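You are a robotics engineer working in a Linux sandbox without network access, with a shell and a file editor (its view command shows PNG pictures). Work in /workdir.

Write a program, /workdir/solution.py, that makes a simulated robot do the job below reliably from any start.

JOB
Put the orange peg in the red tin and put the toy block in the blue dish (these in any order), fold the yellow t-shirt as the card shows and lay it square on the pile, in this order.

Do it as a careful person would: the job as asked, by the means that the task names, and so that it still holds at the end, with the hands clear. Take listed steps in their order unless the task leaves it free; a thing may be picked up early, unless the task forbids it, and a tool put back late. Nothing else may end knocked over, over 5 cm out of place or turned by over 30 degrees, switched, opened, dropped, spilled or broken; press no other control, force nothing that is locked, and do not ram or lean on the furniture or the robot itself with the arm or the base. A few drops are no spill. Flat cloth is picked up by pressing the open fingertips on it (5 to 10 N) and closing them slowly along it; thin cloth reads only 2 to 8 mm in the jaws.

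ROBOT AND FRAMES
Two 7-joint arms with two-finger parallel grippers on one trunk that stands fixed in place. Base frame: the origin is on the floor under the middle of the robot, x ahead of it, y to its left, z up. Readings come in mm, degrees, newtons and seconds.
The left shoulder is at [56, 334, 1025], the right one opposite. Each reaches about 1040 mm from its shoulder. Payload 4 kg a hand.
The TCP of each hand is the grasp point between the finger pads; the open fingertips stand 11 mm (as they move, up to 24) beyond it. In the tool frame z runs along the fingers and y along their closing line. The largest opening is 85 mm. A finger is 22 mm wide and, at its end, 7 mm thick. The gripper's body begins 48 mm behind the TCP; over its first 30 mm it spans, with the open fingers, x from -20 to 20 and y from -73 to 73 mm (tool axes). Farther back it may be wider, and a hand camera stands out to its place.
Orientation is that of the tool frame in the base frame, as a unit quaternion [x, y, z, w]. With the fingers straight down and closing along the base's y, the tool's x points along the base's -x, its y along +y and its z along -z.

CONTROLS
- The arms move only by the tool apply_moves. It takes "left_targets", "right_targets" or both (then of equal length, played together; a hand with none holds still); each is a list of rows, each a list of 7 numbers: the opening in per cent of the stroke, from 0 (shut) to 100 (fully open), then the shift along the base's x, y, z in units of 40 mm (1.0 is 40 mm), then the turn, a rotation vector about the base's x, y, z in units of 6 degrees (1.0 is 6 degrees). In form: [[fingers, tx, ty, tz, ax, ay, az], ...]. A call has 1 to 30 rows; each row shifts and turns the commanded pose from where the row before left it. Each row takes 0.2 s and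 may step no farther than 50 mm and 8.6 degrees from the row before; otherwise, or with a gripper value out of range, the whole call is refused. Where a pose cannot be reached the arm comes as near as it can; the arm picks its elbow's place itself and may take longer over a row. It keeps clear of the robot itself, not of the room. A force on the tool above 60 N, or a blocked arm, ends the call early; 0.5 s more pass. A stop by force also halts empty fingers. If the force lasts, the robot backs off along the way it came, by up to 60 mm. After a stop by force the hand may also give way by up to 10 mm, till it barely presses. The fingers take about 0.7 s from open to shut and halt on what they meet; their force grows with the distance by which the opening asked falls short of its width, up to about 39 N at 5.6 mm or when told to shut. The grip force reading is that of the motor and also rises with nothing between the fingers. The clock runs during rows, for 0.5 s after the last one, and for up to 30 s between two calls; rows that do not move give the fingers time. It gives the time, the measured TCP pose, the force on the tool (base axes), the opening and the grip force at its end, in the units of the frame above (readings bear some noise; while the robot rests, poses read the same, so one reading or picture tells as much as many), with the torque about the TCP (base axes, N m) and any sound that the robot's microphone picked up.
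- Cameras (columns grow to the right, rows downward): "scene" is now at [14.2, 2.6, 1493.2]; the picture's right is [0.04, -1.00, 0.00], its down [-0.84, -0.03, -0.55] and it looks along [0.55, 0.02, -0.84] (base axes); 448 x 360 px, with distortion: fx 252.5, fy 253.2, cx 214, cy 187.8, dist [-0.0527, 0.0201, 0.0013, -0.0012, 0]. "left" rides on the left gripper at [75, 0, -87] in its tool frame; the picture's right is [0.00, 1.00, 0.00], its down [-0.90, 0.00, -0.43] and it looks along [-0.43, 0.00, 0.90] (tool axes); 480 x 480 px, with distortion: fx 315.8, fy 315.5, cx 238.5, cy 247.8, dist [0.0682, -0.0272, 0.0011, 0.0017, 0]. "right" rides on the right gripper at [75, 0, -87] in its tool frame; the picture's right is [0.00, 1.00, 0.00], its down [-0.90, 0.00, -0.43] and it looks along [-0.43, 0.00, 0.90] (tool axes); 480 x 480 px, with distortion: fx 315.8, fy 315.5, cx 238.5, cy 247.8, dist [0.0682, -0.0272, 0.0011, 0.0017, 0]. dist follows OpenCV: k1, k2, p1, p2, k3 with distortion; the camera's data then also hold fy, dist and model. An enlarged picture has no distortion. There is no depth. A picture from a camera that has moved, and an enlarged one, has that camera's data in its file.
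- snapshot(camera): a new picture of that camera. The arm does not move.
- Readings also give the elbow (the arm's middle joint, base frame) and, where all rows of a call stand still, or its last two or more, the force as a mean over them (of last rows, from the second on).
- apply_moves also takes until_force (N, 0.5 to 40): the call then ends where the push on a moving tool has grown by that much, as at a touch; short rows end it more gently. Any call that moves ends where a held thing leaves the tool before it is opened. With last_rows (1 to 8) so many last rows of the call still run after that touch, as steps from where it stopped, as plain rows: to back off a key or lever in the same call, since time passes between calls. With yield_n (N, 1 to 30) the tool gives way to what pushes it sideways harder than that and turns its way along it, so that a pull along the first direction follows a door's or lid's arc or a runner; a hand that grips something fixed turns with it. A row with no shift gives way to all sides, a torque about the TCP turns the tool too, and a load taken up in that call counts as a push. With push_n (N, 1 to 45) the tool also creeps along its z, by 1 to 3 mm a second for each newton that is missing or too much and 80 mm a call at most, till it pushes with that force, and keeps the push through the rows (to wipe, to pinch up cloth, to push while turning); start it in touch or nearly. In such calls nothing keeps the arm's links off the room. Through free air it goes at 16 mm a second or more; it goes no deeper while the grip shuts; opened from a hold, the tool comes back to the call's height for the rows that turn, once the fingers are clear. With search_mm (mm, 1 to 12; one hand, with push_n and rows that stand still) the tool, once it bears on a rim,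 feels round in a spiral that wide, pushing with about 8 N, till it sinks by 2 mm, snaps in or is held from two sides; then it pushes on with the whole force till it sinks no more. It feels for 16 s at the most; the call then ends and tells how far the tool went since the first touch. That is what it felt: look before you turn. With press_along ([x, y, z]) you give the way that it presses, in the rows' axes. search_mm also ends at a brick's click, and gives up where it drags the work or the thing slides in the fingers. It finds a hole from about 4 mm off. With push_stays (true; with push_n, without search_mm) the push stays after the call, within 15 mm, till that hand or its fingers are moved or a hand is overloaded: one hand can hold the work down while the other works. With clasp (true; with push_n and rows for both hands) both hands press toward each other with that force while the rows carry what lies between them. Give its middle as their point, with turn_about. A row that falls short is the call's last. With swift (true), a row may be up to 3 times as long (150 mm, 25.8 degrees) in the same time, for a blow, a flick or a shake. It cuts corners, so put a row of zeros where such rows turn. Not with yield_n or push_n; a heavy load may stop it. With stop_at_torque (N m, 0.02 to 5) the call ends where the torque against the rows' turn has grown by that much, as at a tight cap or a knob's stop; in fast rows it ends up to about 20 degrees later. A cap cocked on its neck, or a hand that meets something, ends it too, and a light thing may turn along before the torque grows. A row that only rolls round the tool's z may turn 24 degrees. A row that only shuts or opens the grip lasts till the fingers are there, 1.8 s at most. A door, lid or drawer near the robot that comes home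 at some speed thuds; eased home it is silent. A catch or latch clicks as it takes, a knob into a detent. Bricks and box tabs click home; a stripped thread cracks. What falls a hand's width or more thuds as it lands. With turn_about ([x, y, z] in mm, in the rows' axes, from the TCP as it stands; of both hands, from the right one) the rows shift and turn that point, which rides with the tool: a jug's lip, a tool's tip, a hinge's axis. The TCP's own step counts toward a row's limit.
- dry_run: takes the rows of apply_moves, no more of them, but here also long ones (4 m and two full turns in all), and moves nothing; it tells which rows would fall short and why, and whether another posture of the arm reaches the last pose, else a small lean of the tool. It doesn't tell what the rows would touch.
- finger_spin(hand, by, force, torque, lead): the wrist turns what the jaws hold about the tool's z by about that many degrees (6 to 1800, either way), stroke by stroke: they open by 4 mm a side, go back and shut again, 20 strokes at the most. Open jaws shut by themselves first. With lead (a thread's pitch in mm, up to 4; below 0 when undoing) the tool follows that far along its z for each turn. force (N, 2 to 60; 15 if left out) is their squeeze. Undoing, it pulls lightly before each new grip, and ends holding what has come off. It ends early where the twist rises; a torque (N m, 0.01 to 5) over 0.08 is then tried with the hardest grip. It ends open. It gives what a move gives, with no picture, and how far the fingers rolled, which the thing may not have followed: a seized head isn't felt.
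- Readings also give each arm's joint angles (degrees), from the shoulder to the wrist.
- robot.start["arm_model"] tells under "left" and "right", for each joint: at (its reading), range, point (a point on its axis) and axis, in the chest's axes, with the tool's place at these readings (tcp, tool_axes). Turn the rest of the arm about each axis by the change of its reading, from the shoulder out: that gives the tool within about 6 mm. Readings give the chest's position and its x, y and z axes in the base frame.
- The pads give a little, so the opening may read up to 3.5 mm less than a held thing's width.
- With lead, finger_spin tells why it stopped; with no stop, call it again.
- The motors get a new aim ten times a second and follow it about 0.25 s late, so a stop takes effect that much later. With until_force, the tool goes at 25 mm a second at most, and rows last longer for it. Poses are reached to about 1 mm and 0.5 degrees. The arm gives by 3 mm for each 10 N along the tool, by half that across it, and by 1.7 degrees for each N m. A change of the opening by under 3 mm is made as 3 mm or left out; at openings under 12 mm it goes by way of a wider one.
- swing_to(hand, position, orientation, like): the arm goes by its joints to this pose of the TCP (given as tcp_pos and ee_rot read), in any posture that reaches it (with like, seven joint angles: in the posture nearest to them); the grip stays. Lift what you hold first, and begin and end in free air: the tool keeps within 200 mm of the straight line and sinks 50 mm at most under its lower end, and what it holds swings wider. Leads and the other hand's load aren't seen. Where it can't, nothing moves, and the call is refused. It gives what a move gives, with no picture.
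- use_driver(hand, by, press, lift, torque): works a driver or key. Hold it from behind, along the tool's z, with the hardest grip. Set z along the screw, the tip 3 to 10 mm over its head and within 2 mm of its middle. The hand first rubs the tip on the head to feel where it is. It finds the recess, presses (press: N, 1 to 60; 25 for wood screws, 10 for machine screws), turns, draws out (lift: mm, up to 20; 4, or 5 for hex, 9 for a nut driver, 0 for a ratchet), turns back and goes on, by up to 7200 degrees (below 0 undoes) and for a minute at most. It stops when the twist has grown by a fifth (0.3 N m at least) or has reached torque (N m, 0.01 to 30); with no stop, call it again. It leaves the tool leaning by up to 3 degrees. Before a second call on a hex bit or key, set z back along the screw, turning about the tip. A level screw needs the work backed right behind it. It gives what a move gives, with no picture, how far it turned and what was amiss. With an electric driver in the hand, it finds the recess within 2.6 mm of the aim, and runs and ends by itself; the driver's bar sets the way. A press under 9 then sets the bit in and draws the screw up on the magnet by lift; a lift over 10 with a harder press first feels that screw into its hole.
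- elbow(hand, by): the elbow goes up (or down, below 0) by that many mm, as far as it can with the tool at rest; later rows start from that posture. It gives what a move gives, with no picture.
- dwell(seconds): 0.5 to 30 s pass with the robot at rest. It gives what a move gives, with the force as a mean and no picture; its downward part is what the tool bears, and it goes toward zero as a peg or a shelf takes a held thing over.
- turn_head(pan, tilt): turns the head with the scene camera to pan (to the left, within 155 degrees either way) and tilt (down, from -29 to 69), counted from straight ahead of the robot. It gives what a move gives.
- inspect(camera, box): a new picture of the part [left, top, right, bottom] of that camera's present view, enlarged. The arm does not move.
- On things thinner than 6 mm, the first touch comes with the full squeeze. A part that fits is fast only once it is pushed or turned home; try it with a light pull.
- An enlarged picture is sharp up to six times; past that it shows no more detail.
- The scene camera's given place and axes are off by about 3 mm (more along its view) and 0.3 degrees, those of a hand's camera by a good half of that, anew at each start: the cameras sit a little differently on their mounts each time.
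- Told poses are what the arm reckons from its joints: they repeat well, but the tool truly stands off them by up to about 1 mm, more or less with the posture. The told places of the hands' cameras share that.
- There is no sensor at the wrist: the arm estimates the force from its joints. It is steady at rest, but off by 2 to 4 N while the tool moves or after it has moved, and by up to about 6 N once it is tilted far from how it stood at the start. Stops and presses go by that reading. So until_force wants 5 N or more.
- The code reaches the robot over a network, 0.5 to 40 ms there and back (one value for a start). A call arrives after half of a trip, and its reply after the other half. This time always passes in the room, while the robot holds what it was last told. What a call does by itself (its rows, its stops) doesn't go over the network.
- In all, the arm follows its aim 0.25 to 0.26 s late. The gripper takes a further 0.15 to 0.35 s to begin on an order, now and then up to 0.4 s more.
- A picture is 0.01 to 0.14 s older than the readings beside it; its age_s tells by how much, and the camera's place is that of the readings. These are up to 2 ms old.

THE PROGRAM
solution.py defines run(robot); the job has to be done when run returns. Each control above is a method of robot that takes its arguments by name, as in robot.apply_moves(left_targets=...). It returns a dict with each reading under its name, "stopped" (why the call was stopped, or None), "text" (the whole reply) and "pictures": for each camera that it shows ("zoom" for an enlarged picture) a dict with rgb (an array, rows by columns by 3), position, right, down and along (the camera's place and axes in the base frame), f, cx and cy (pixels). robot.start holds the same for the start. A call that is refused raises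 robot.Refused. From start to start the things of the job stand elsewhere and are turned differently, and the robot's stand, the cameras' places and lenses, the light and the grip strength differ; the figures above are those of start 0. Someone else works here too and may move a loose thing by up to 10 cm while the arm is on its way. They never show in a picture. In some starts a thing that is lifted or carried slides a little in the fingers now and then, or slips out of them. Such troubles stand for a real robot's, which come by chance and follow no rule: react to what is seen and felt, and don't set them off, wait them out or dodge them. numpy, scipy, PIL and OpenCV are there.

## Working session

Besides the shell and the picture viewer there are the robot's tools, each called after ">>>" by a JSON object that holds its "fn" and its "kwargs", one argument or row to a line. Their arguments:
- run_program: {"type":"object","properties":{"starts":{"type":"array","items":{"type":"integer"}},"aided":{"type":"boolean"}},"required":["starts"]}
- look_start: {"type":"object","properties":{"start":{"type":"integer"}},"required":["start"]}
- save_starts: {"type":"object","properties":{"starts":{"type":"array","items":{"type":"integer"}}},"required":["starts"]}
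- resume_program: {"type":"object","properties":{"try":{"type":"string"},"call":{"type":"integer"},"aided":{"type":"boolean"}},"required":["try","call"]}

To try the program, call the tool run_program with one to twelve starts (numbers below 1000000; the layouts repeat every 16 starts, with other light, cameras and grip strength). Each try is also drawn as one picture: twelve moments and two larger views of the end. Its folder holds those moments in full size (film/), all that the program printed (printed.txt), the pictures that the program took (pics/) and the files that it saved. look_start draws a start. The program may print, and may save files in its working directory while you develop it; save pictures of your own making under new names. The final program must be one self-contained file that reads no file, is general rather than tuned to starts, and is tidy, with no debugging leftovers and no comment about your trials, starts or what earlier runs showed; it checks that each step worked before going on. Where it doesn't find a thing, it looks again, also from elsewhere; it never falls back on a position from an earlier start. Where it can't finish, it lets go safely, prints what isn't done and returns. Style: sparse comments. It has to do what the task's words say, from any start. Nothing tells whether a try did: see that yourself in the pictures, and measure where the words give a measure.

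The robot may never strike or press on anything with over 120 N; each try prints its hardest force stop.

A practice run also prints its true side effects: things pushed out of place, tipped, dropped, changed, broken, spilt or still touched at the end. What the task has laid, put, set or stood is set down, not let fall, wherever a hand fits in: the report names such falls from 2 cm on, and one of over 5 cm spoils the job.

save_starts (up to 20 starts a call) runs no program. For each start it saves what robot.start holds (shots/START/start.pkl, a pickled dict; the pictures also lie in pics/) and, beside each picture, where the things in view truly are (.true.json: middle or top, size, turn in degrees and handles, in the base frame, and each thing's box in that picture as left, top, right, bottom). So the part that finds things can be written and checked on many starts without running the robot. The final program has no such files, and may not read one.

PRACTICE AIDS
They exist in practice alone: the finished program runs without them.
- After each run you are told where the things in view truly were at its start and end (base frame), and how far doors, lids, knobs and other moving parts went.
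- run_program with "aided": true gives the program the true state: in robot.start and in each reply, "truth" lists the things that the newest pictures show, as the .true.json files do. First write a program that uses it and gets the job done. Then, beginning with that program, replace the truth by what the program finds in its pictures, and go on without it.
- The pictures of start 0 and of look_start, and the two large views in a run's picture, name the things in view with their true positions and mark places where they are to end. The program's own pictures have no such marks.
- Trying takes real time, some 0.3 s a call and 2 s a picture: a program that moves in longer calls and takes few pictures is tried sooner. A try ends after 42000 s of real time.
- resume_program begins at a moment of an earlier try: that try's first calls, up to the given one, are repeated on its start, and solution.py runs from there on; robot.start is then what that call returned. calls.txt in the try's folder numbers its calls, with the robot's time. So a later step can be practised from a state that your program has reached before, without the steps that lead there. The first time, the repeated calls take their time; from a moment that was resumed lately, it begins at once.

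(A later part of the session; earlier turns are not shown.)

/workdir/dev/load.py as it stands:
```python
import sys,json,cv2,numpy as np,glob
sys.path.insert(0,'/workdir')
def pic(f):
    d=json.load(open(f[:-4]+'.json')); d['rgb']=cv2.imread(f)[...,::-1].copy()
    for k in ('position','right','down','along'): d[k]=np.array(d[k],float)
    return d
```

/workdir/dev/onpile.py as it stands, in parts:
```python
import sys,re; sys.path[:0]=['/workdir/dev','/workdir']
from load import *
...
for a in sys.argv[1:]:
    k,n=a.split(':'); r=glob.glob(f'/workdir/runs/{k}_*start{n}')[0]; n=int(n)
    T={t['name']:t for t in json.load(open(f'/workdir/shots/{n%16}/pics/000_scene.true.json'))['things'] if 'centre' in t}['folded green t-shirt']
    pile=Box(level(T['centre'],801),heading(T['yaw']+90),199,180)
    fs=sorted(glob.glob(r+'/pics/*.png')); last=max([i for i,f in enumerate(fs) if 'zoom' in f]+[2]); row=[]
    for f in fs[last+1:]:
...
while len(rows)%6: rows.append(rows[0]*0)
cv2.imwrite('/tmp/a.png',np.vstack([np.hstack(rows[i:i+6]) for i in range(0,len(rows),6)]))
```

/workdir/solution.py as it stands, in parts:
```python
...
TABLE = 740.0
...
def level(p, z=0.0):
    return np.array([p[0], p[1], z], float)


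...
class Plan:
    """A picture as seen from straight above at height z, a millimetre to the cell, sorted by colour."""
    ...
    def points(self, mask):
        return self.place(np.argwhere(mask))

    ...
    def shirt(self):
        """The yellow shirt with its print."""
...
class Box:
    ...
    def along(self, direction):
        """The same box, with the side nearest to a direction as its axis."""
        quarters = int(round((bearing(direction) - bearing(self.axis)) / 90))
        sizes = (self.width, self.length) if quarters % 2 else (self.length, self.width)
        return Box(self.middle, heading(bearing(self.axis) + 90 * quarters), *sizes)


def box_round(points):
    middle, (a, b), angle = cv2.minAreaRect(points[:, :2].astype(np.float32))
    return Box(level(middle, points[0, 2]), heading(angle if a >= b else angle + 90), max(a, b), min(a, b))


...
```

View /tmp/b.png

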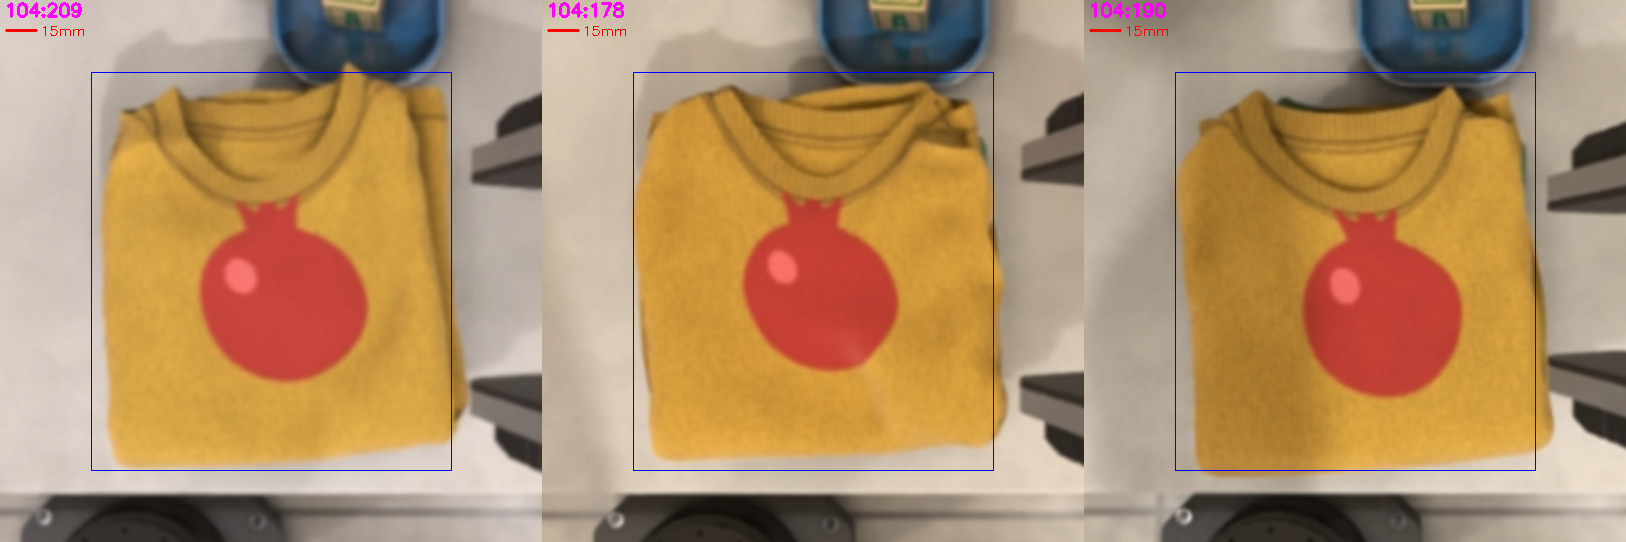

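```bash
cd /workdir && cat > dev/packets.py <<'E'
import sys; sys.path[:0]=['/workdir/dev','/workdir']
from load import *
from solution import *
ims=[]
for r in [r for k in sys.argv[1].split(',') for r in sorted(glob.glob(f'/workdir/runs/{k}_*'),key=lambda r:int(r.split('start')[-1]))]:
    fs=sorted(glob.glob(r+'/pics/*.png'))
    i=max(i for i in range(len(fs)-4) if 'right' in fs[i] and 'zoom' in fs[i+1] and 'right' in fs[i+2] and 'right' in fs[i+3] and 'zoom' in fs[i+4])
    p=pic(fs[i]); plan=Plan(p,level(np.array(p['position'])),280,TABLE+8); c=plan.points(plan.shirt()); b=box_round(c).along(X)
    im=Plan(p,b.middle,125,TABLE+8).rgb[::-1,::-1,::-1].copy(); im=cv2.convertScaleAbs(im,alpha=min(2,235/np.percentile(im[...,2],97)))
    cv2.putText(im,r.split('start')[-1]+' %dx%d'%(b.length,b.width),(4,14),0,.5,(255,0,255),2); ims.append(im)
while len(ims)%6: ims.append(ims[0]*0)
cv2.imwrite('/tmp/a.png',np.vstack([np.hstack(ims[i:i+6]) for i in range(0,len(ims),6)]))
E
python3 dev/packets.py 142; cp /tmp/a.png /tmp/d.png; python3 dev/onpile.py 142:216 142:222 142:221; python3 - <<'E'
import cv2,numpy as np
a=cv2.imread('/tmp/d.png'); b=cv2.imread('/tmp/a.png'); cv2.imwrite('/tmp/a.png',np.vstack([a[:,:1500],b]))
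E
for f in dev/final_*.py; do echo $f $(grep -h "^HEM_TO_COLLAR_TIPS\|^FOLDED_LENGTH\|depth = np.clip" $f | tr '\n' ' '); done
```

```text
216 255 [-2 -2  9  0] 194 x 188 turn -2 fill 0.93
216 265 [-4 -2  9  1] 193 x 190 turn -2 fill 0.93
222 256 [10 -6  6  4] 193 x 181 turn -7 fill 0.93
222 266 [ 4 -6  6  6] 190 x 190 turn -4 fill 0.93
221 255 [ 8 -2  1 -1] 198 x 173 turn -5 fill 0.91
221 265 [ 2  0  3 -2] 196 x 178 turn -3 fill 0.92
dev/final_063.py HEM_TO_COLLAR_TIPS = 36 depth = np.clip(box.length - 147, 54, 70)
dev/final_077.py HEM_TO_COLLAR_TIPS = 36 depth = np.clip(box.length - 147, 54, 70)
dev/final_080.py HEM_TO_COLLAR_TIPS = 36 depth = np.clip(box.length - 147, 54, 70)
dev/final_089.py HEM_TO_COLLAR_TIPS = 36 depth = np.clip(box.length - 147, 54, 70)
dev/final_094.py HEM_TO_COLLAR_TIPS = 36 depth = np.clip(box.length - 147, 54, 70)
dev/final_100.py HEM_TO_COLLAR_TIPS = 36 depth = np.clip(box.length - 147, 54, 70)
dev/final_104.py HEM_TO_COLLAR_TIPS = 36 FOLDED_LENGTH = 208 depth = np.clip(box.length - 147, 54, 70)
dev/final_117.py HEM_TO_COLLAR_TIPS = 36 FOLDED_LENGTH = 208 depth = np.clip(box.length - 147, 54, 70)
dev/final_129.py HEM_TO_COLLAR_TIPS = 36 FOLDED_LENGTH = 208 depth = np.clip(box.length - 147, 54, 70)
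dev/final_142.py HEM_TO_COLLAR_TIPS = 36 FOLDED_LENGTH = 208 depth = np.clip(box.length - 147, 54, 70)
```

View /tmp/a.png

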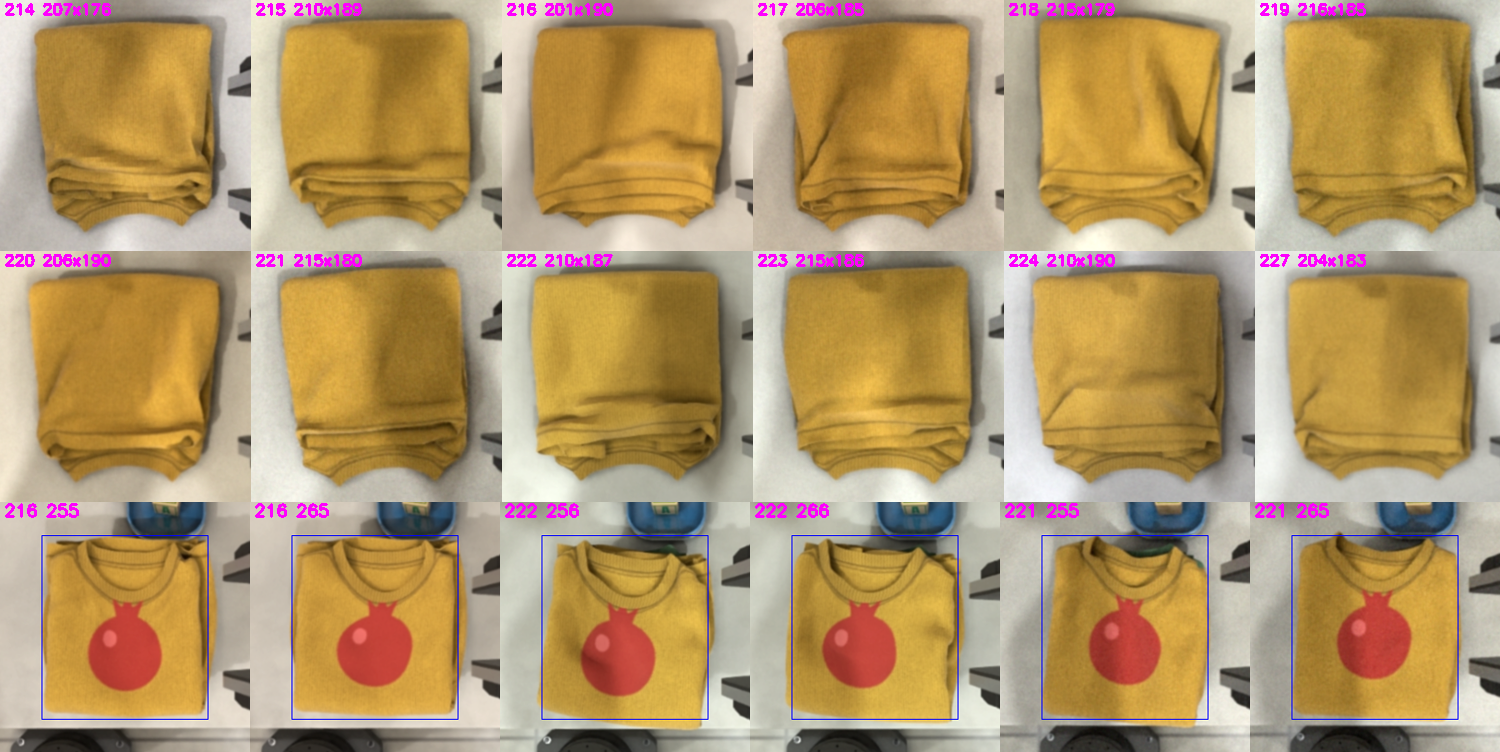

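```bash
cd /workdir && sed -i 's/^HEM_TO_COLLAR_TIPS = 36/HEM_TO_COLLAR_TIPS = 41/; s/^FOLDED_LENGTH = 208/FOLDED_LENGTH = 210/; s/np.clip(box.length - 147, 54, 70)/np.clip(box.length - 146, 56, 72)/' parts/d.py && dev/mk.sh final && python3 dev/tidy.py; cp solution.py dev/final_143.py; rm -rf dev/parts_143; cp -r parts dev/parts_143; diff dev/final_142.py solution.py
```

```text
1327 solution.py
long []
undefined set() unused {'__init__', 'ARMPIT', 'NECK', 'HEM_CORNER'}
[]
851,852c851,852
< HEM_TO_COLLAR_TIPS = 36
< FOLDED_LENGTH = 208
---
> HEM_TO_COLLAR_TIPS = 41
> FOLDED_LENGTH = 210
1149c1149
<     depth = np.clip(box.length - 147, 54, 70)
---
>     depth = np.clip(box.length - 146, 56, 72)
```

>>> {"fn": "run_program", "kwargs": {
  "starts": [225,226,228,229,230,231,232,233,234,236,238,243]
}}

```text
start 225: the program ran to its end; ended at 357 s after 226 calls; force stops 0; side effects: none; picture: runs/143_start225/film.png
truly, at the start (base frame, mm): orange peg middle [466.0, 226.0, 748.0], turned 7.0 degrees; red tin top [501.0, 402.0, 744.0], turned -116.0 degrees; toy block middle [700.0, -307.0, 756.0], turned -131.0 degrees; blue dish top [695.0, -420.0, 744.0], turned -90.0 degrees; yellow t-shirt middle [625.0, -10.0, 742.0], its own corners (two of the hem, then the upper outer ends) [[420.0, 141.0, 742.0], [420.0, -161.0, 743.0], [726.0, -240.0, 743.0], [726.0, 220.0, 743.0]], the middle of its top edge [805.0, -10.0, 742.0], 100% lying open; folded green t-shirt middle [530.0, -380.0, 791.0], turned -90.0 degrees; folded cream t-shirt middle [532.0, -375.0, 770.0], turned -89.0 degrees; folded blue t-shirt middle [527.0, -381.0, 750.0], turned -91.0 degrees; blue dish middle [695.0, -420.0, 750.0], turned -90.0 degrees; red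 tin middle [501.0, 402.0, 760.0], turned -116.0 degrees
truly, at the end (base frame, mm): orange peg middle [503.0, 401.0, 752.0], turned 9.0 degrees; red tin top [501.0, 402.0, 744.0], turned -116.0 degrees; toy block middle [695.0, -420.0, 760.0], turned 173.0 degrees; blue dish top [695.0, -420.0, 744.0], turned -90.0 degrees; yellow t-shirt middle [517.0, -386.0, 813.0], its own corners (two of the hem, then the upper outer ends) [[605.0, -363.0, 809.0], [599.0, -421.0, 811.0], [506.0, -335.0, 811.0], [531.0, -423.0, 814.0]], the middle of its top edge [610.0, -384.0, 809.0], 27% lying open; folded green t-shirt middle [531.0, -380.0, 791.0], turned -90.0 degrees; red tin middle [501.0, 402.0, 760.0], turned -116.0 degrees; folded cream t-shirt middle [532.0, -375.0, 770.0], turned -89.0 degrees; folded blue t-shirt middle [527.0, -381.0, 750.0], turned -91.0 degrees; blue dish middle [695.0, -420.0, 750.0], turned -90.0 degrees

start 226: the program ran to its end; ended at 367 s after 226 calls; force stops 0; side effects: none; picture: runs/143_start226/film.png
truly, at the start (base frame, mm): orange peg middle [471.0, 389.0, 748.0], turned 29.0 degrees; red tin top [655.0, 385.0, 744.0], turned -90.0 degrees; toy block middle [770.0, -219.0, 756.0], turned -109.0 degrees; blue dish top [695.0, -370.0, 744.0], turned -90.0 degrees; yellow t-shirt middle [641.0, 57.0, 742.0], its own corners (two of the hem, then the upper outer ends) [[442.0, 216.0, 742.0], [430.0, -85.0, 742.0], [732.0, -177.0, 743.0], [751.0, 283.0, 743.0]], the middle of its top edge [821.0, 50.0, 742.0], 100% lying open; red tin middle [655.0, 385.0, 760.0], turned -90.0 degrees; folded green t-shirt middle [531.0, -330.0, 791.0], turned -90.0 degrees; folded cream t-shirt middle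 [532.0, -325.0, 770.0], turned -89.0 degrees; folded blue t-shirt middle [527.0, -331.0, 750.0], turned -91.0 degrees
truly, at the end (base frame, mm): orange peg middle [657.0, 385.0, 752.0], turned 5.0 degrees; red tin top [655.0, 385.0, 744.0], turned -90.0 degrees; toy block middle [692.0, -373.0, 760.0], turned -93.0 degrees; blue dish top [695.0, -370.0, 744.0], turned -90.0 degrees; yellow t-shirt middle [518.0, -332.0, 814.0], its own corners (two of the hem, then the upper outer ends) [[591.0, -272.0, 809.0], [589.0, -372.0, 809.0], [531.0, -295.0, 815.0], [531.0, -364.0, 817.0]], the middle of its top edge [613.0, -335.0, 805.0], 27% lying open; folded green t-shirt middle [531.0, -330.0, 791.0], turned -90.0 degrees; folded cream t-shirt middle [532.0, -325.0, 770.0], turned -89.0 degrees; folded blue t-shirt middle [527.0, -331.0, 750.0], turned -91.0 degrees; red tin middle [655.0, 385.0, 760.0], turned -90.0 degrees; blue dish middle [695.0, -370.0, 750.0], turned -90.0 degrees

start 228: the program ran to its end; ended at 389 s after 223 calls; force stops 0; side effects: none; picture: runs/143_start228/film.png
truly, at the start (base frame, mm): orange peg middle [518.0, 287.0, 748.0], turned 12.0 degrees; red tin top [655.0, 385.0, 744.0], turned -90.0 degrees; toy block middle [693.0, -256.0, 756.0], turned 173.0 degrees; blue dish top [695.0, -370.0, 744.0], turned -90.0 degrees; yellow t-shirt middle [616.0, 59.0, 742.0], its own corners (two of the hem, then the upper outer ends) [[406.0, 202.0, 742.0], [416.0, -99.0, 742.0], [725.0, -167.0, 743.0], [709.0, 293.0, 743.0]], the middle of its top edge [796.0, 65.0, 742.0], 100% lying open; red tin middle [655.0, 385.0, 760.0], turned -90.0 degrees; folded green t-shirt middle [530.0, -330.0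, 791.0], turned -90.0 degrees; folded cream t-shirt middle [532.0, -325.0, 770.0], turned -89.0 degrees; folded blue t-shirt middle [527.0, -331.0, 750.0], turned -91.0 degrees
truly, at the end (base frame, mm): orange peg middle [656.0, 383.0, 752.0], turned 7.0 degrees; red tin top [655.0, 385.0, 744.0], turned -90.0 degrees; toy block middle [696.0, -372.0, 760.0], turned 87.0 degrees; blue dish top [695.0, -370.0, 744.0], turned -90.0 degrees; yellow t-shirt middle [525.0, -333.0, 813.0], its own corners (two of the hem, then the upper outer ends) [[608.0, -313.0, 811.0], [605.0, -364.0, 810.0], [542.0, -296.0, 812.0], [533.0, -364.0, 811.0]], the middle of its top edge [619.0, -334.0, 807.0], 27% lying open; folded green t-shirt middle [531.0, -330.0, 791.0], turned -90.0 degrees; folded cream t-shirt middle [532.0, -325.0, 770.0], turned -89.0 degrees; folded blue t-shirt middle [527.0, -331.0, 750.0], turned -91.0 degrees; red tin middle [655.0, 385.0, 760.0], turned -90.0 degrees; blue dish middle [695.0, -370.0, 750.0], turned -90.0 degrees

start 229: the program ran to its end; ended at 366 s after 226 calls; force stops 0; side effects: none; picture: runs/143_start229/film.png
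truly, at the start (base frame, mm): orange peg middle [545.0, 478.0, 748.0], turned -103.0 degrees; red tin top [655.0, 385.0, 744.0], turned -90.0 degrees; toy block middle [713.0, -223.0, 756.0], turned 2.0 degrees; blue dish top [695.0, -370.0, 744.0], turned -90.0 degrees; yellow t-shirt middle [629.0, 51.0, 742.0], its own corners (two of the hem, then the upper outer ends) [[437.0, 217.0, 742.0], [412.0, -83.0, 742.0], [711.0, -187.0, 743.0], [748.0, 272.0, 743.0]], the middle of its top edge [808.0, 36.0, 742.0], 100% lying open; folded green t-shirt middle [530.0, -330.0, 791.0], turned -90.0 degrees; folded cream t-shirt middle [532.0, -325.0, 770.0], turned -89.0 degrees; folded blue t-shirt middle [527.0, -331.0, 750.0], turned -91.0 degrees
truly, at the end (base frame, mm): orange peg middle [659.0, 385.0, 752.0], turned -175.0 degrees; red tin top [655.0, 385.0, 744.0], turned -90.0 degrees; toy block middle [694.0, -369.0, 760.0], turned -3.0 degrees; blue dish top [695.0, -370.0, 744.0], turned -90.0 degrees; yellow t-shirt middle [517.0, -328.0, 813.0], its own corners (two of the hem, then the upper outer ends) [[608.0, -308.0, 812.0], [603.0, -350.0, 812.0], [527.0, -282.0, 810.0], [529.0, -372.0, 814.0]], the middle of its top edge [607.0, -324.0, 815.0], 26% lying open; folded green t-shirt middle [531.0, -330.0, 791.0], turned -90.0 degrees; folded cream t-shirt middle [532.0, -325.0, 770.0], turned -89.0 degrees; folded blue t-shirt middle [527.0, -331.0, 750.0], turned -91.0 degrees; red tin middle [655.0, 385.0, 760.0], turned -90.0 degrees; blue dish middle [695.0, -370.0, 750.0], turned -90.0 degrees

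start 230: the program ran to its end; ended at 374 s after 232 calls; force stops 0; side effects: none; picture: runs/143_start230/film.png
truly, at the start (base frame, mm): orange peg middle [560.0, 444.0, 748.0], turned 9.0 degrees; red tin top [655.0, 335.0, 744.0], turned -90.0 degrees; toy block middle [776.0, -267.0, 756.0], turned 148.0 degrees; blue dish top [695.0, -420.0, 744.0], turned -90.0 degrees; yellow t-shirt middle [625.0, -10.0, 742.0], its own corners (two of the hem, then the upper outer ends) [[420.0, 141.0, 742.0], [420.0, -161.0, 743.0], [726.0, -240.0, 743.0], [726.0, 220.0, 743.0]], the middle of its top edge [805.0, -10.0, 742.0], 100% lying open; folded green t-shirt middle [531.0, -380.0, 791.0], turned -90.0 degrees; folded cream t-shirt middle [532.0, -375.0, 770.0], turned -89.0 degrees; folded blue t-shirt middle [527.0, -381.0, 750.0], turned -91.0 degrees; red tin middle [655.0, 335.0, 760.0], turned -90.0 degrees; blue dish middle [695.0, -420.0, 750.0], turned -90.0 degrees
truly, at the end (base frame, mm): orange peg middle [656.0, 335.0, 752.0], turned 3.0 degrees; red tin top [655.0, 335.0, 744.0], turned -90.0 degrees; toy block middle [690.0, -422.0, 760.0], turned 172.0 degrees; blue dish top [695.0, -420.0, 744.0], turned -90.0 degrees; yellow t-shirt middle [519.0, -381.0, 812.0], its own corners (two of the hem, then the upper outer ends) [[593.0, -358.0, 807.0], [609.0, -416.0, 811.0], [551.0, -357.0, 807.0], [543.0, -418.0, 814.0]], the middle of its top edge [617.0, -392.0, 808.0], 29% lying open; folded green t-shirt middle [531.0, -380.0, 791.0], turned -90.0 degrees; folded cream t-shirt middle [532.0, -375.0, 770.0], turned -89.0 degrees; folded blue t-shirt middle [527.0, -381.0, 750.0], turned -91.0 degrees;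 blue dish middle [695.0, -420.0, 750.0], turned -90.0 degrees; red tin middle [655.0, 335.0, 760.0], turned -90.0 degrees

start 231: the program ran to its end; ended at 358 s after 228 calls; force stops 0; side effects: none; picture: runs/143_start231/film.png
truly, at the start (base frame, mm): orange peg middle [493.0, 303.0, 748.0], turned -118.0 degrees; red tin top [614.0, 363.0, 744.0], turned 75.0 degrees; toy block middle [586.0, -161.0, 756.0], turned 158.0 degrees; blue dish top [695.0, -370.0, 744.0], turned -90.0 degrees; yellow t-shirt middle [625.0, 40.0, 742.0], its own corners (two of the hem, then the upper outer ends) [[420.0, 191.0, 742.0], [420.0, -111.0, 743.0], [726.0, -190.0, 743.0], [726.0, 270.0, 743.0]], the middle of its top edge [805.0, 40.0, 742.0], 100% lying open; folded green t-shirt middle [530.0, -330.0, 791.0], turned -90.0 degrees; folded cream t-shirt middle [532.0, -325.0, 770.0], turned -89.0 degrees; folded blue t-shirt middle [527.0, -331.0, 750.0], turned -91.0 degrees; red tin middle [614.0, 363.0, 760.0], turned 75.0 degrees; blue dish middle [695.0, -370.0, 750.0], turned -90.0 degrees
truly, at the end (base frame, mm): orange peg middle [620.0, 362.0, 752.0], turned 179.0 degrees; red tin top [614.0, 363.0, 744.0], turned 75.0 degrees; toy block middle [696.0, -371.0, 760.0], turned 176.0 degrees; blue dish top [695.0, -370.0, 744.0], turned -90.0 degrees; yellow t-shirt middle [520.0, -330.0, 812.0], its own corners (two of the hem, then the upper outer ends) [[606.0, -296.0, 812.0], [601.0, -373.0, 811.0], [529.0, -296.0, 809.0], [545.0, -363.0, 811.0]], the middle of its top edge [615.0, -332.0, 808.0], 29% lying open; folded green t-shirt middle [531.0, -330.0, 791.0], turned -90.0 degrees; folded cream t-shirt middle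 [532.0, -325.0, 770.0], turned -89.0 degrees; folded blue t-shirt middle [527.0, -331.0, 750.0], turned -91.0 degrees; red tin middle [614.0, 363.0, 760.0], turned 75.0 degrees; blue dish middle [695.0, -370.0, 750.0], turned -90.0 degrees

start 232: the program ran to its end; ended at 385 s after 243 calls; force stops 0; side effects: none; picture: runs/143_start232/film.png
truly, at the start (base frame, mm): orange peg middle [476.0, 276.0, 748.0], turned -175.0 degrees; red tin top [655.0, 335.0, 744.0], turned -90.0 degrees; toy block middle [749.0, -312.0, 756.0], turned 1.0 degrees; blue dish top [695.0, -420.0, 744.0], turned -90.0 degrees; yellow t-shirt middle [625.0, -10.0, 742.0], its own corners (two of the hem, then the upper outer ends) [[420.0, 141.0, 742.0], [420.0, -161.0, 743.0], [726.0, -240.0, 743.0], [726.0, 220.0, 743.0]], the middle of its top edge [805.0, -10.0, 742.0], 100% lying open; folded green t-shirt middle [530.0, -380.0, 791.0], turned -90.0 degrees; folded cream t-shirt middle [532.0, -375.0, 770.0], turned -89.0 degrees; folded blue t-shirt middle [527.0, -381.0, 750.0], turned -91.0 degrees; blue dish middle [695.0, -420.0, 750.0], turned -90.0 degrees; red tin middle [655.0, 335.0, 760.0], turned -90.0 degrees
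truly, at the end (base frame, mm): orange peg middle [657.0, 335.0, 752.0], turned -179.0 degrees; red tin top [656.0, 335.0, 744.0], turned -90.0 degrees; toy block middle [695.0, -419.0, 760.0], turned 82.0 degrees; blue dish top [695.0, -420.0, 744.0], turned -90.0 degrees; yellow t-shirt middle [518.0, -379.0, 812.0], its own corners (two of the hem, then the upper outer ends) [[612.0, -345.0, 811.0], [594.0, -427.0, 811.0], [523.0, -336.0, 810.0], [539.0, -423.0, 814.0]], the middle of its top edge [613.0, -376.0, 809.0], 29% lying open; folded green t-shirt middle [531.0, -380.0, 791.0], turned -90.0 degrees; folded cream t-shirt middle [532.0, -375.0, 770.0], turned -89.0 degrees; folded blue t-shirt middle [527.0, -381.0, 750.0], turned -91.0 degrees; blue dish middle [695.0, -420.0, 750.0], turned -90.0 degrees; red tin middle [656.0, 335.0, 760.0], turned -90.0 degrees

start 233: the program ran to its end; ended at 364 s after 228 calls; force stops 0; side effects: none; picture: runs/143_start233/film.png
truly, at the start (base frame, mm): orange peg middle [451.0, 206.0, 748.0], turned -103.0 degrees; red tin top [655.0, 285.0, 744.0], turned -90.0 degrees; toy block middle [728.0, -353.0, 756.0], turned 131.0 degrees; blue dish top [695.0, -470.0, 744.0], turned -90.0 degrees; yellow t-shirt middle [626.0, -39.0, 742.0], its own corners (two of the hem, then the upper outer ends) [[418.0, 107.0, 742.0], [424.0, -194.0, 742.0], [732.0, -267.0, 743.0], [722.0, 193.0, 743.0]], the middle of its top edge [806.0, -35.0, 742.0], 100% lying open; folded green t-shirt middle [531.0, -430.0, 791.0], turned -90.0 degrees; folded cream t-shirt middle [532.0, -425.0, 770.0], turned -89.0 degrees; folded blue t-shirt middle [527.0, -431.0, 750.0], turned -91.0 degrees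; red tin middle [655.0, 285.0, 760.0], turned -90.0 degrees; blue dish middle [695.0, -470.0, 750.0], turned -90.0 degrees
truly, at the end (base frame, mm): orange peg middle [659.0, 285.0, 752.0], turned 174.0 degrees; red tin top [655.0, 285.0, 744.0], turned -90.0 degrees; toy block middle [695.0, -471.0, 760.0], turned 78.0 degrees; blue dish top [695.0, -470.0, 744.0], turned -90.0 degrees; yellow t-shirt middle [524.0, -427.0, 812.0], its own corners (two of the hem, then the upper outer ends) [[614.0, -405.0, 813.0], [606.0, -465.0, 810.0], [546.0, -393.0, 810.0], [544.0, -473.0, 814.0]], the middle of its top edge [617.0, -427.0, 814.0], 28% lying open; folded green t-shirt middle [531.0, -430.0, 791.0], turned -90.0 degrees; folded cream t-shirt middle [532.0, -425.0, 770.0], turned -89.0 degrees; folded blue t-shirt middle [527.0, -431.0, 750.0], turned -91.0 degrees; blue dish middle [695.0, -470.0, 750.0], turned -90.0 degrees; red tin middle [655.0, 285.0, 760.0], turned -90.0 degrees

start 234: the program ran to its end; ended at 385 s after 240 calls; force stops 0; side effects: none; picture: runs/143_start234/film.png
truly, at the start (base frame, mm): orange peg middle [478.0, 402.0, 748.0], turned 177.0 degrees; red tin top [655.0, 285.0, 744.0], turned -90.0 degrees; toy block middle [766.0, -326.0, 756.0], turned 104.0 degrees; blue dish top [695.0, -470.0, 744.0], turned -90.0 degrees; yellow t-shirt middle [639.0, -38.0, 742.0], its own corners (two of the hem, then the upper outer ends) [[437.0, 116.0, 742.0], [431.0, -185.0, 742.0], [735.0, -270.0, 743.0], [744.0, 190.0, 743.0]], the middle of its top edge [819.0, -42.0, 742.0], 100% lying open; red tin middle [655.0, 285.0, 760.0], turned -90.0 degrees; folded green t-shirt middle [530.0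, -430.0, 791.0], turned -90.0 degrees; folded cream t-shirt middle [532.0, -425.0, 770.0], turned -89.0 degrees; folded blue t-shirt middle [527.0, -431.0, 750.0], turned -91.0 degrees; blue dish middle [695.0, -470.0, 750.0], turned -90.0 degrees
truly, at the end (base frame, mm): orange peg middle [658.0, 282.0, 752.0], turned 172.0 degrees; red tin top [655.0, 285.0, 744.0], turned -90.0 degrees; toy block middle [692.0, -470.0, 760.0], turned 168.0 degrees; blue dish top [695.0, -470.0, 744.0], turned -90.0 degrees; yellow t-shirt middle [522.0, -438.0, 813.0], its own corners (two of the hem, then the upper outer ends) [[601.0, -421.0, 811.0], [596.0, -472.0, 813.0], [534.0, -397.0, 810.0], [547.0, -477.0, 816.0]], the middle of its top edge [620.0, -434.0, 805.0], 26% lying open; folded green t-shirt middle [530.0, -430.0, 791.0], turned -90.0 degrees; folded cream t-shirt middle [532.0, -425.0, 770.0], turned -89.0 degrees; folded blue t-shirt middle [527.0, -431.0, 750.0], turned -91.0 degrees; blue dish middle [695.0, -470.0, 750.0], turned -90.0 degrees; red tin middle [655.0, 285.0, 760.0], turned -90.0 degrees

start 236: the program ran to its end; ended at 372 s after 226 calls; force stops 0; side effects: none; picture: runs/143_start236/film.png
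truly, at the start (base frame, mm): orange peg middle [522.0, 347.0, 748.0], turned -69.0 degrees; red tin top [655.0, 385.0, 744.0], turned -90.0 degrees; toy block middle [722.0, -219.0, 756.0], turned 92.0 degrees; blue dish top [744.0, -325.0, 744.0], turned -180.0 degrees; yellow t-shirt middle [624.0, 67.0, 742.0], its own corners (two of the hem, then the upper outer ends) [[416.0, 213.0, 742.0], [422.0, -88.0, 742.0], [730.0, -161.0, 743.0], [720.0, 299.0, 743.0]], the middle of its top edge [804.0, 71.0, 742.0], 100% lying open; folded green t-shirt middle [546.0, -338.0, 791.0], turned -86.0 degrees; folded cream t-shirt middle [546.0, -330.0, 770.0], turned -85.0 degrees; folded blue t-shirt middle [542.0, -338.0, 750.0], turned -87.0 degrees; red tin middle [655.0, 385.0, 760.0], turned -90.0 degrees; blue dish middle [744.0, -325.0, 750.0], turned -180.0 degrees
truly, at the end (base frame, mm): orange peg middle [657.0, 381.0, 752.0], turned 0.0 degrees; red tin top [655.0, 385.0, 744.0], turned -90.0 degrees; toy block middle [740.0, -330.0, 760.0], turned -179.0 degrees; blue dish top [744.0, -325.0, 744.0], turned -180.0 degrees; yellow t-shirt middle [539.0, -337.0, 813.0], its own corners (two of the hem, then the upper outer ends) [[615.0, -303.0, 811.0], [608.0, -404.0, 810.0], [561.0, -299.0, 812.0], [570.0, -369.0, 817.0]], the middle of its top edge [632.0, -335.0, 804.0], 28% lying open; folded green t-shirt middle [546.0, -338.0, 791.0], turned -86.0 degrees; folded cream t-shirt middle [546.0, -330.0, 770.0], turned -85.0 degrees; folded blue t-shirt middle [542.0, -338.0, 750.0], turned -87.0 degrees; red tin middle [655.0, 385.0, 760.0], turned -90.0 degrees

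start 238: the program ran to its end; ended at 370 s after 228 calls; force stops 0; side effects: none; picture: runs/143_start238/film.png
truly, at the start (base frame, mm): orange peg middle [550.0, 394.0, 748.0], turned -68.0 degrees; red tin top [655.0, 435.0, 744.0], turned -90.0 degrees; toy block middle [727.0, -188.0, 756.0], turned 77.0 degrees; blue dish top [695.0, -320.0, 744.0], turned -90.0 degrees; yellow t-shirt middle [622.0, 119.0, 742.0], its own corners (two of the hem, then the upper outer ends) [[415.0, 267.0, 742.0], [419.0, -34.0, 742.0], [726.0, -110.0, 743.0], [720.0, 350.0, 743.0]], the middle of its top edge [802.0, 121.0, 742.0], 100% lying open; red tin middle [655.0, 435.0, 760.0], turned -90.0 degrees; folded green t-shirt middle [530.0, -280.0, 791.0], turned -90.0 degrees; folded cream t-shirt middle [532.0, -275.0, 770.0], turned -89.0 degrees; folded blue t-shirt middle [527.0, -281.0, 750.0], turned -91.0 degrees; blue dish middle [695.0, -320.0, 750.0], turned -90.0 degrees
truly, at the end (base frame, mm): orange peg middle [660.0, 434.0, 752.0], turned 4.0 degrees; red tin top [655.0, 435.0, 744.0], turned -90.0 degrees; toy block middle [695.0, -317.0, 760.0], turned 92.0 degrees; blue dish top [695.0, -320.0, 744.0], turned -90.0 degrees; yellow t-shirt middle [521.0, -281.0, 813.0], its own corners (two of the hem, then the upper outer ends) [[601.0, -251.0, 810.0], [597.0, -305.0, 811.0], [545.0, -232.0, 810.0], [536.0, -337.0, 814.0]], the middle of its top edge [618.0, -282.0, 803.0], 27% lying open; red tin middle [655.0, 435.0, 760.0], turned -90.0 degrees; folded green t-shirt middle [531.0, -280.0, 791.0], turned -90.0 degrees; folded cream t-shirt middle [532.0, -275.0, 770.0], turned -89.0 degrees; folded blue t-shirt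 middle [527.0, -281.0, 750.0], turned -91.0 degrees; blue dish middle [695.0, -320.0, 750.0], turned -90.0 degrees

start 243: the program ran to its end; ended at 366 s after 228 calls; force stops 0; side effects: none; picture: runs/143_start243/film.png
truly, at the start (base frame, mm): orange peg middle [500.0, 358.0, 748.0], turned 108.0 degrees; red tin top [705.0, 385.0, 744.0], turned -90.0 degrees; toy block middle [663.0, -162.0, 756.0], turned 6.0 degrees; blue dish top [745.0, -370.0, 744.0], turned -90.0 degrees; yellow t-shirt middle [688.0, 54.0, 742.0], its own corners (two of the hem, then the upper outer ends) [[482.0, 203.0, 742.0], [484.0, -98.0, 743.0], [790.0, -176.0, 743.0], [787.0, 285.0, 743.0]], the middle of its top edge [868.0, 55.0, 742.0], 100% lying open; folded green t-shirt middle [580.0, -330.0, 791.0], turned -90.0 degrees; folded cream t-shirt middle [582.0, -325.0, 770.0], turned -89.0 degrees; folded blue t-shirt middle [577.0, -331.0, 750.0], turned -91.0 degrees; red tin middle [705.0, 385.0, 760.0], turned -90.0 degrees; blue dish middle [745.0, -370.0, 750.0], turned -90.0 degrees
truly, at the end (base frame, mm): orange peg middle [709.0, 382.0, 752.0], turned -176.0 degrees; red tin top [705.0, 385.0, 744.0], turned -90.0 degrees; toy block middle [743.0, -370.0, 760.0], turned 87.0 degrees; blue dish top [745.0, -370.0, 744.0], turned -90.0 degrees; yellow t-shirt middle [572.0, -330.0, 812.0], its own corners (two of the hem, then the upper outer ends) [[662.0, -301.0, 810.0], [658.0, -369.0, 810.0], [580.0, -293.0, 810.0], [590.0, -364.0, 811.0]], the middle of its top edge [666.0, -325.0, 809.0], 28% lying open; folded green t-shirt middle [581.0, -330.0, 791.0], turned -90.0 degrees; folded cream t-shirt middle [582.0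, -325.0, 770.0], turned -89.0 degrees; folded blue t-shirt middle [577.0, -331.0, 750.0], turned -91.0 degrees; red tin middle [705.0, 385.0, 760.0], turned -90.0 degrees; blue dish middle [745.0, -370.0, 750.0], turned -90.0 degrees
```

```bash
cd /workdir && python3 dev/fin2.py 143; python3 dev/big.py 143:225 143:226 143:228 143:229 143:230 143:231; cp /tmp/b.png /tmp/d.png; python3 dev/big.py 143:232 143:233 143:234 143:236 143:238 143:243; for r in runs/143_*; do echo ${r#runs/} $(ls $r/pics | grep png | sed 's/.*_//; s/.png//; s/zoom/z/; s/left/L/; s/right/R/; s/scene/S/' | tr -d '\n') $(cat $r/printed.txt | wc -c); done
```

```text
225 near/far/right/left [-2 -8  5 -1] 190 x 184 turn 0 fill 0.92
226 near/far/right/left [-2 -8  6  2] 191 x 184 turn -2 fill 0.92
228 near/far/right/left [-6  0  3 -1] 192 x 181 turn -2 fill 0.91
229 near/far/right/left [  0 -10  -5   2] 190 x 177 turn 0 fill 0.93
230 near/far/right/left [ 0  0 15  6] 203 x 193 turn -4 fill 0.89
231 near/far/right/left [2 2 2 8] 199 x 189 turn -1 fill 0.93
232 near/far/right/left [ 4 -4  1  2] 199 x 181 turn -1 fill 0.91
233 near/far/right/left [0 0 1 8] 197 x 183 turn -3 fill 0.92
234 near/far/right/left [-4  2  4 -7] 197 x 176 turn 0 fill 0.92
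236 near/far/right/left [-2  3  3  7] 198 x 187 turn -1 fill 0.92
238 near/far/right/left [ 0 -2 -2  2] 194 x 180 turn -2 fill 0.91
243 near/far/right/left [-4 -4  5  0] 191 x 184 turn 1 fill 0.92
143_start225 LRSSzzzLLLLLLzzzRRRRRRzRRzzzzLRzzLzLzzRzRzzzRLRRzRRzzzzzzzzzzRR 0
143_start226 LRSSzzzLLLLLLzzzRRRRRRzRRzzzzLRzzLzLzzRzRzzzRLRRzRRzzzzzzzzzzRR 0
143_start228 LRSSzzzLLLLLLzzzRRRRRRzRRzzzzLRzzLzLzzRzRzzzRLRRzRRzzzzzzzzRR 0
143_start229 LRSSzzzLLLLLLzzzRRRRRRzRRzzzzLRzzLzLzzRzRzzzRLRRzRRzzzzzzzzzzRR 0
143_start230 LRSSzzzLLLLLLzzzRRRRRRzRRzzzzLRzzLzLzzRzRzzzzRLRRzRRzzzzzzzzzzRR 0
143_start231 LRSSzzzLLLLLLzzzRRRRRRzRRzzzzLRzzLzLzzRzRzzzRLRRzRRzzzzzzzzzzzRR 0
143_start232 LRSSzzzLLLzzzLLLLLLzzzRRRRRRzRRzzzzLRzzLzLzzRzRzzzRLRRzRRzzzzzzzzzzRR 0
143_start233 LRSSzzzLLLLLLzzzRRRRRRzRRzzzzLRzzLzLzzRzRzzzRLRRzRRzzzzzzzzzzzRR 0
143_start234 LRSSzzzLLLLLLzzzRRRzzzRRRRRRzRRzzzzLRzzLzLzzRzRzzzRLRRzRRzzzzzzzzzRR 0
143_start236 LRSSzzzLLLLLLzzzRRRRRRzRRzzzzLRzzLzLzzRzRzzzRLRRzRRzzzzzzzzzzRR 0
143_start238 LRSSzzzLLLLLLzzzRRRRRRzRRzzzzLRzzLzLzzRzRzzzRLRRzRRzzzzzzzzzzRR 0
143_start243 LRSSzzzLLLLLLzzzRRRRRRzRRzzzzLRzzLzLzzRzRzzzRLRRzRRzzzzzzzzzzzRR 0
```

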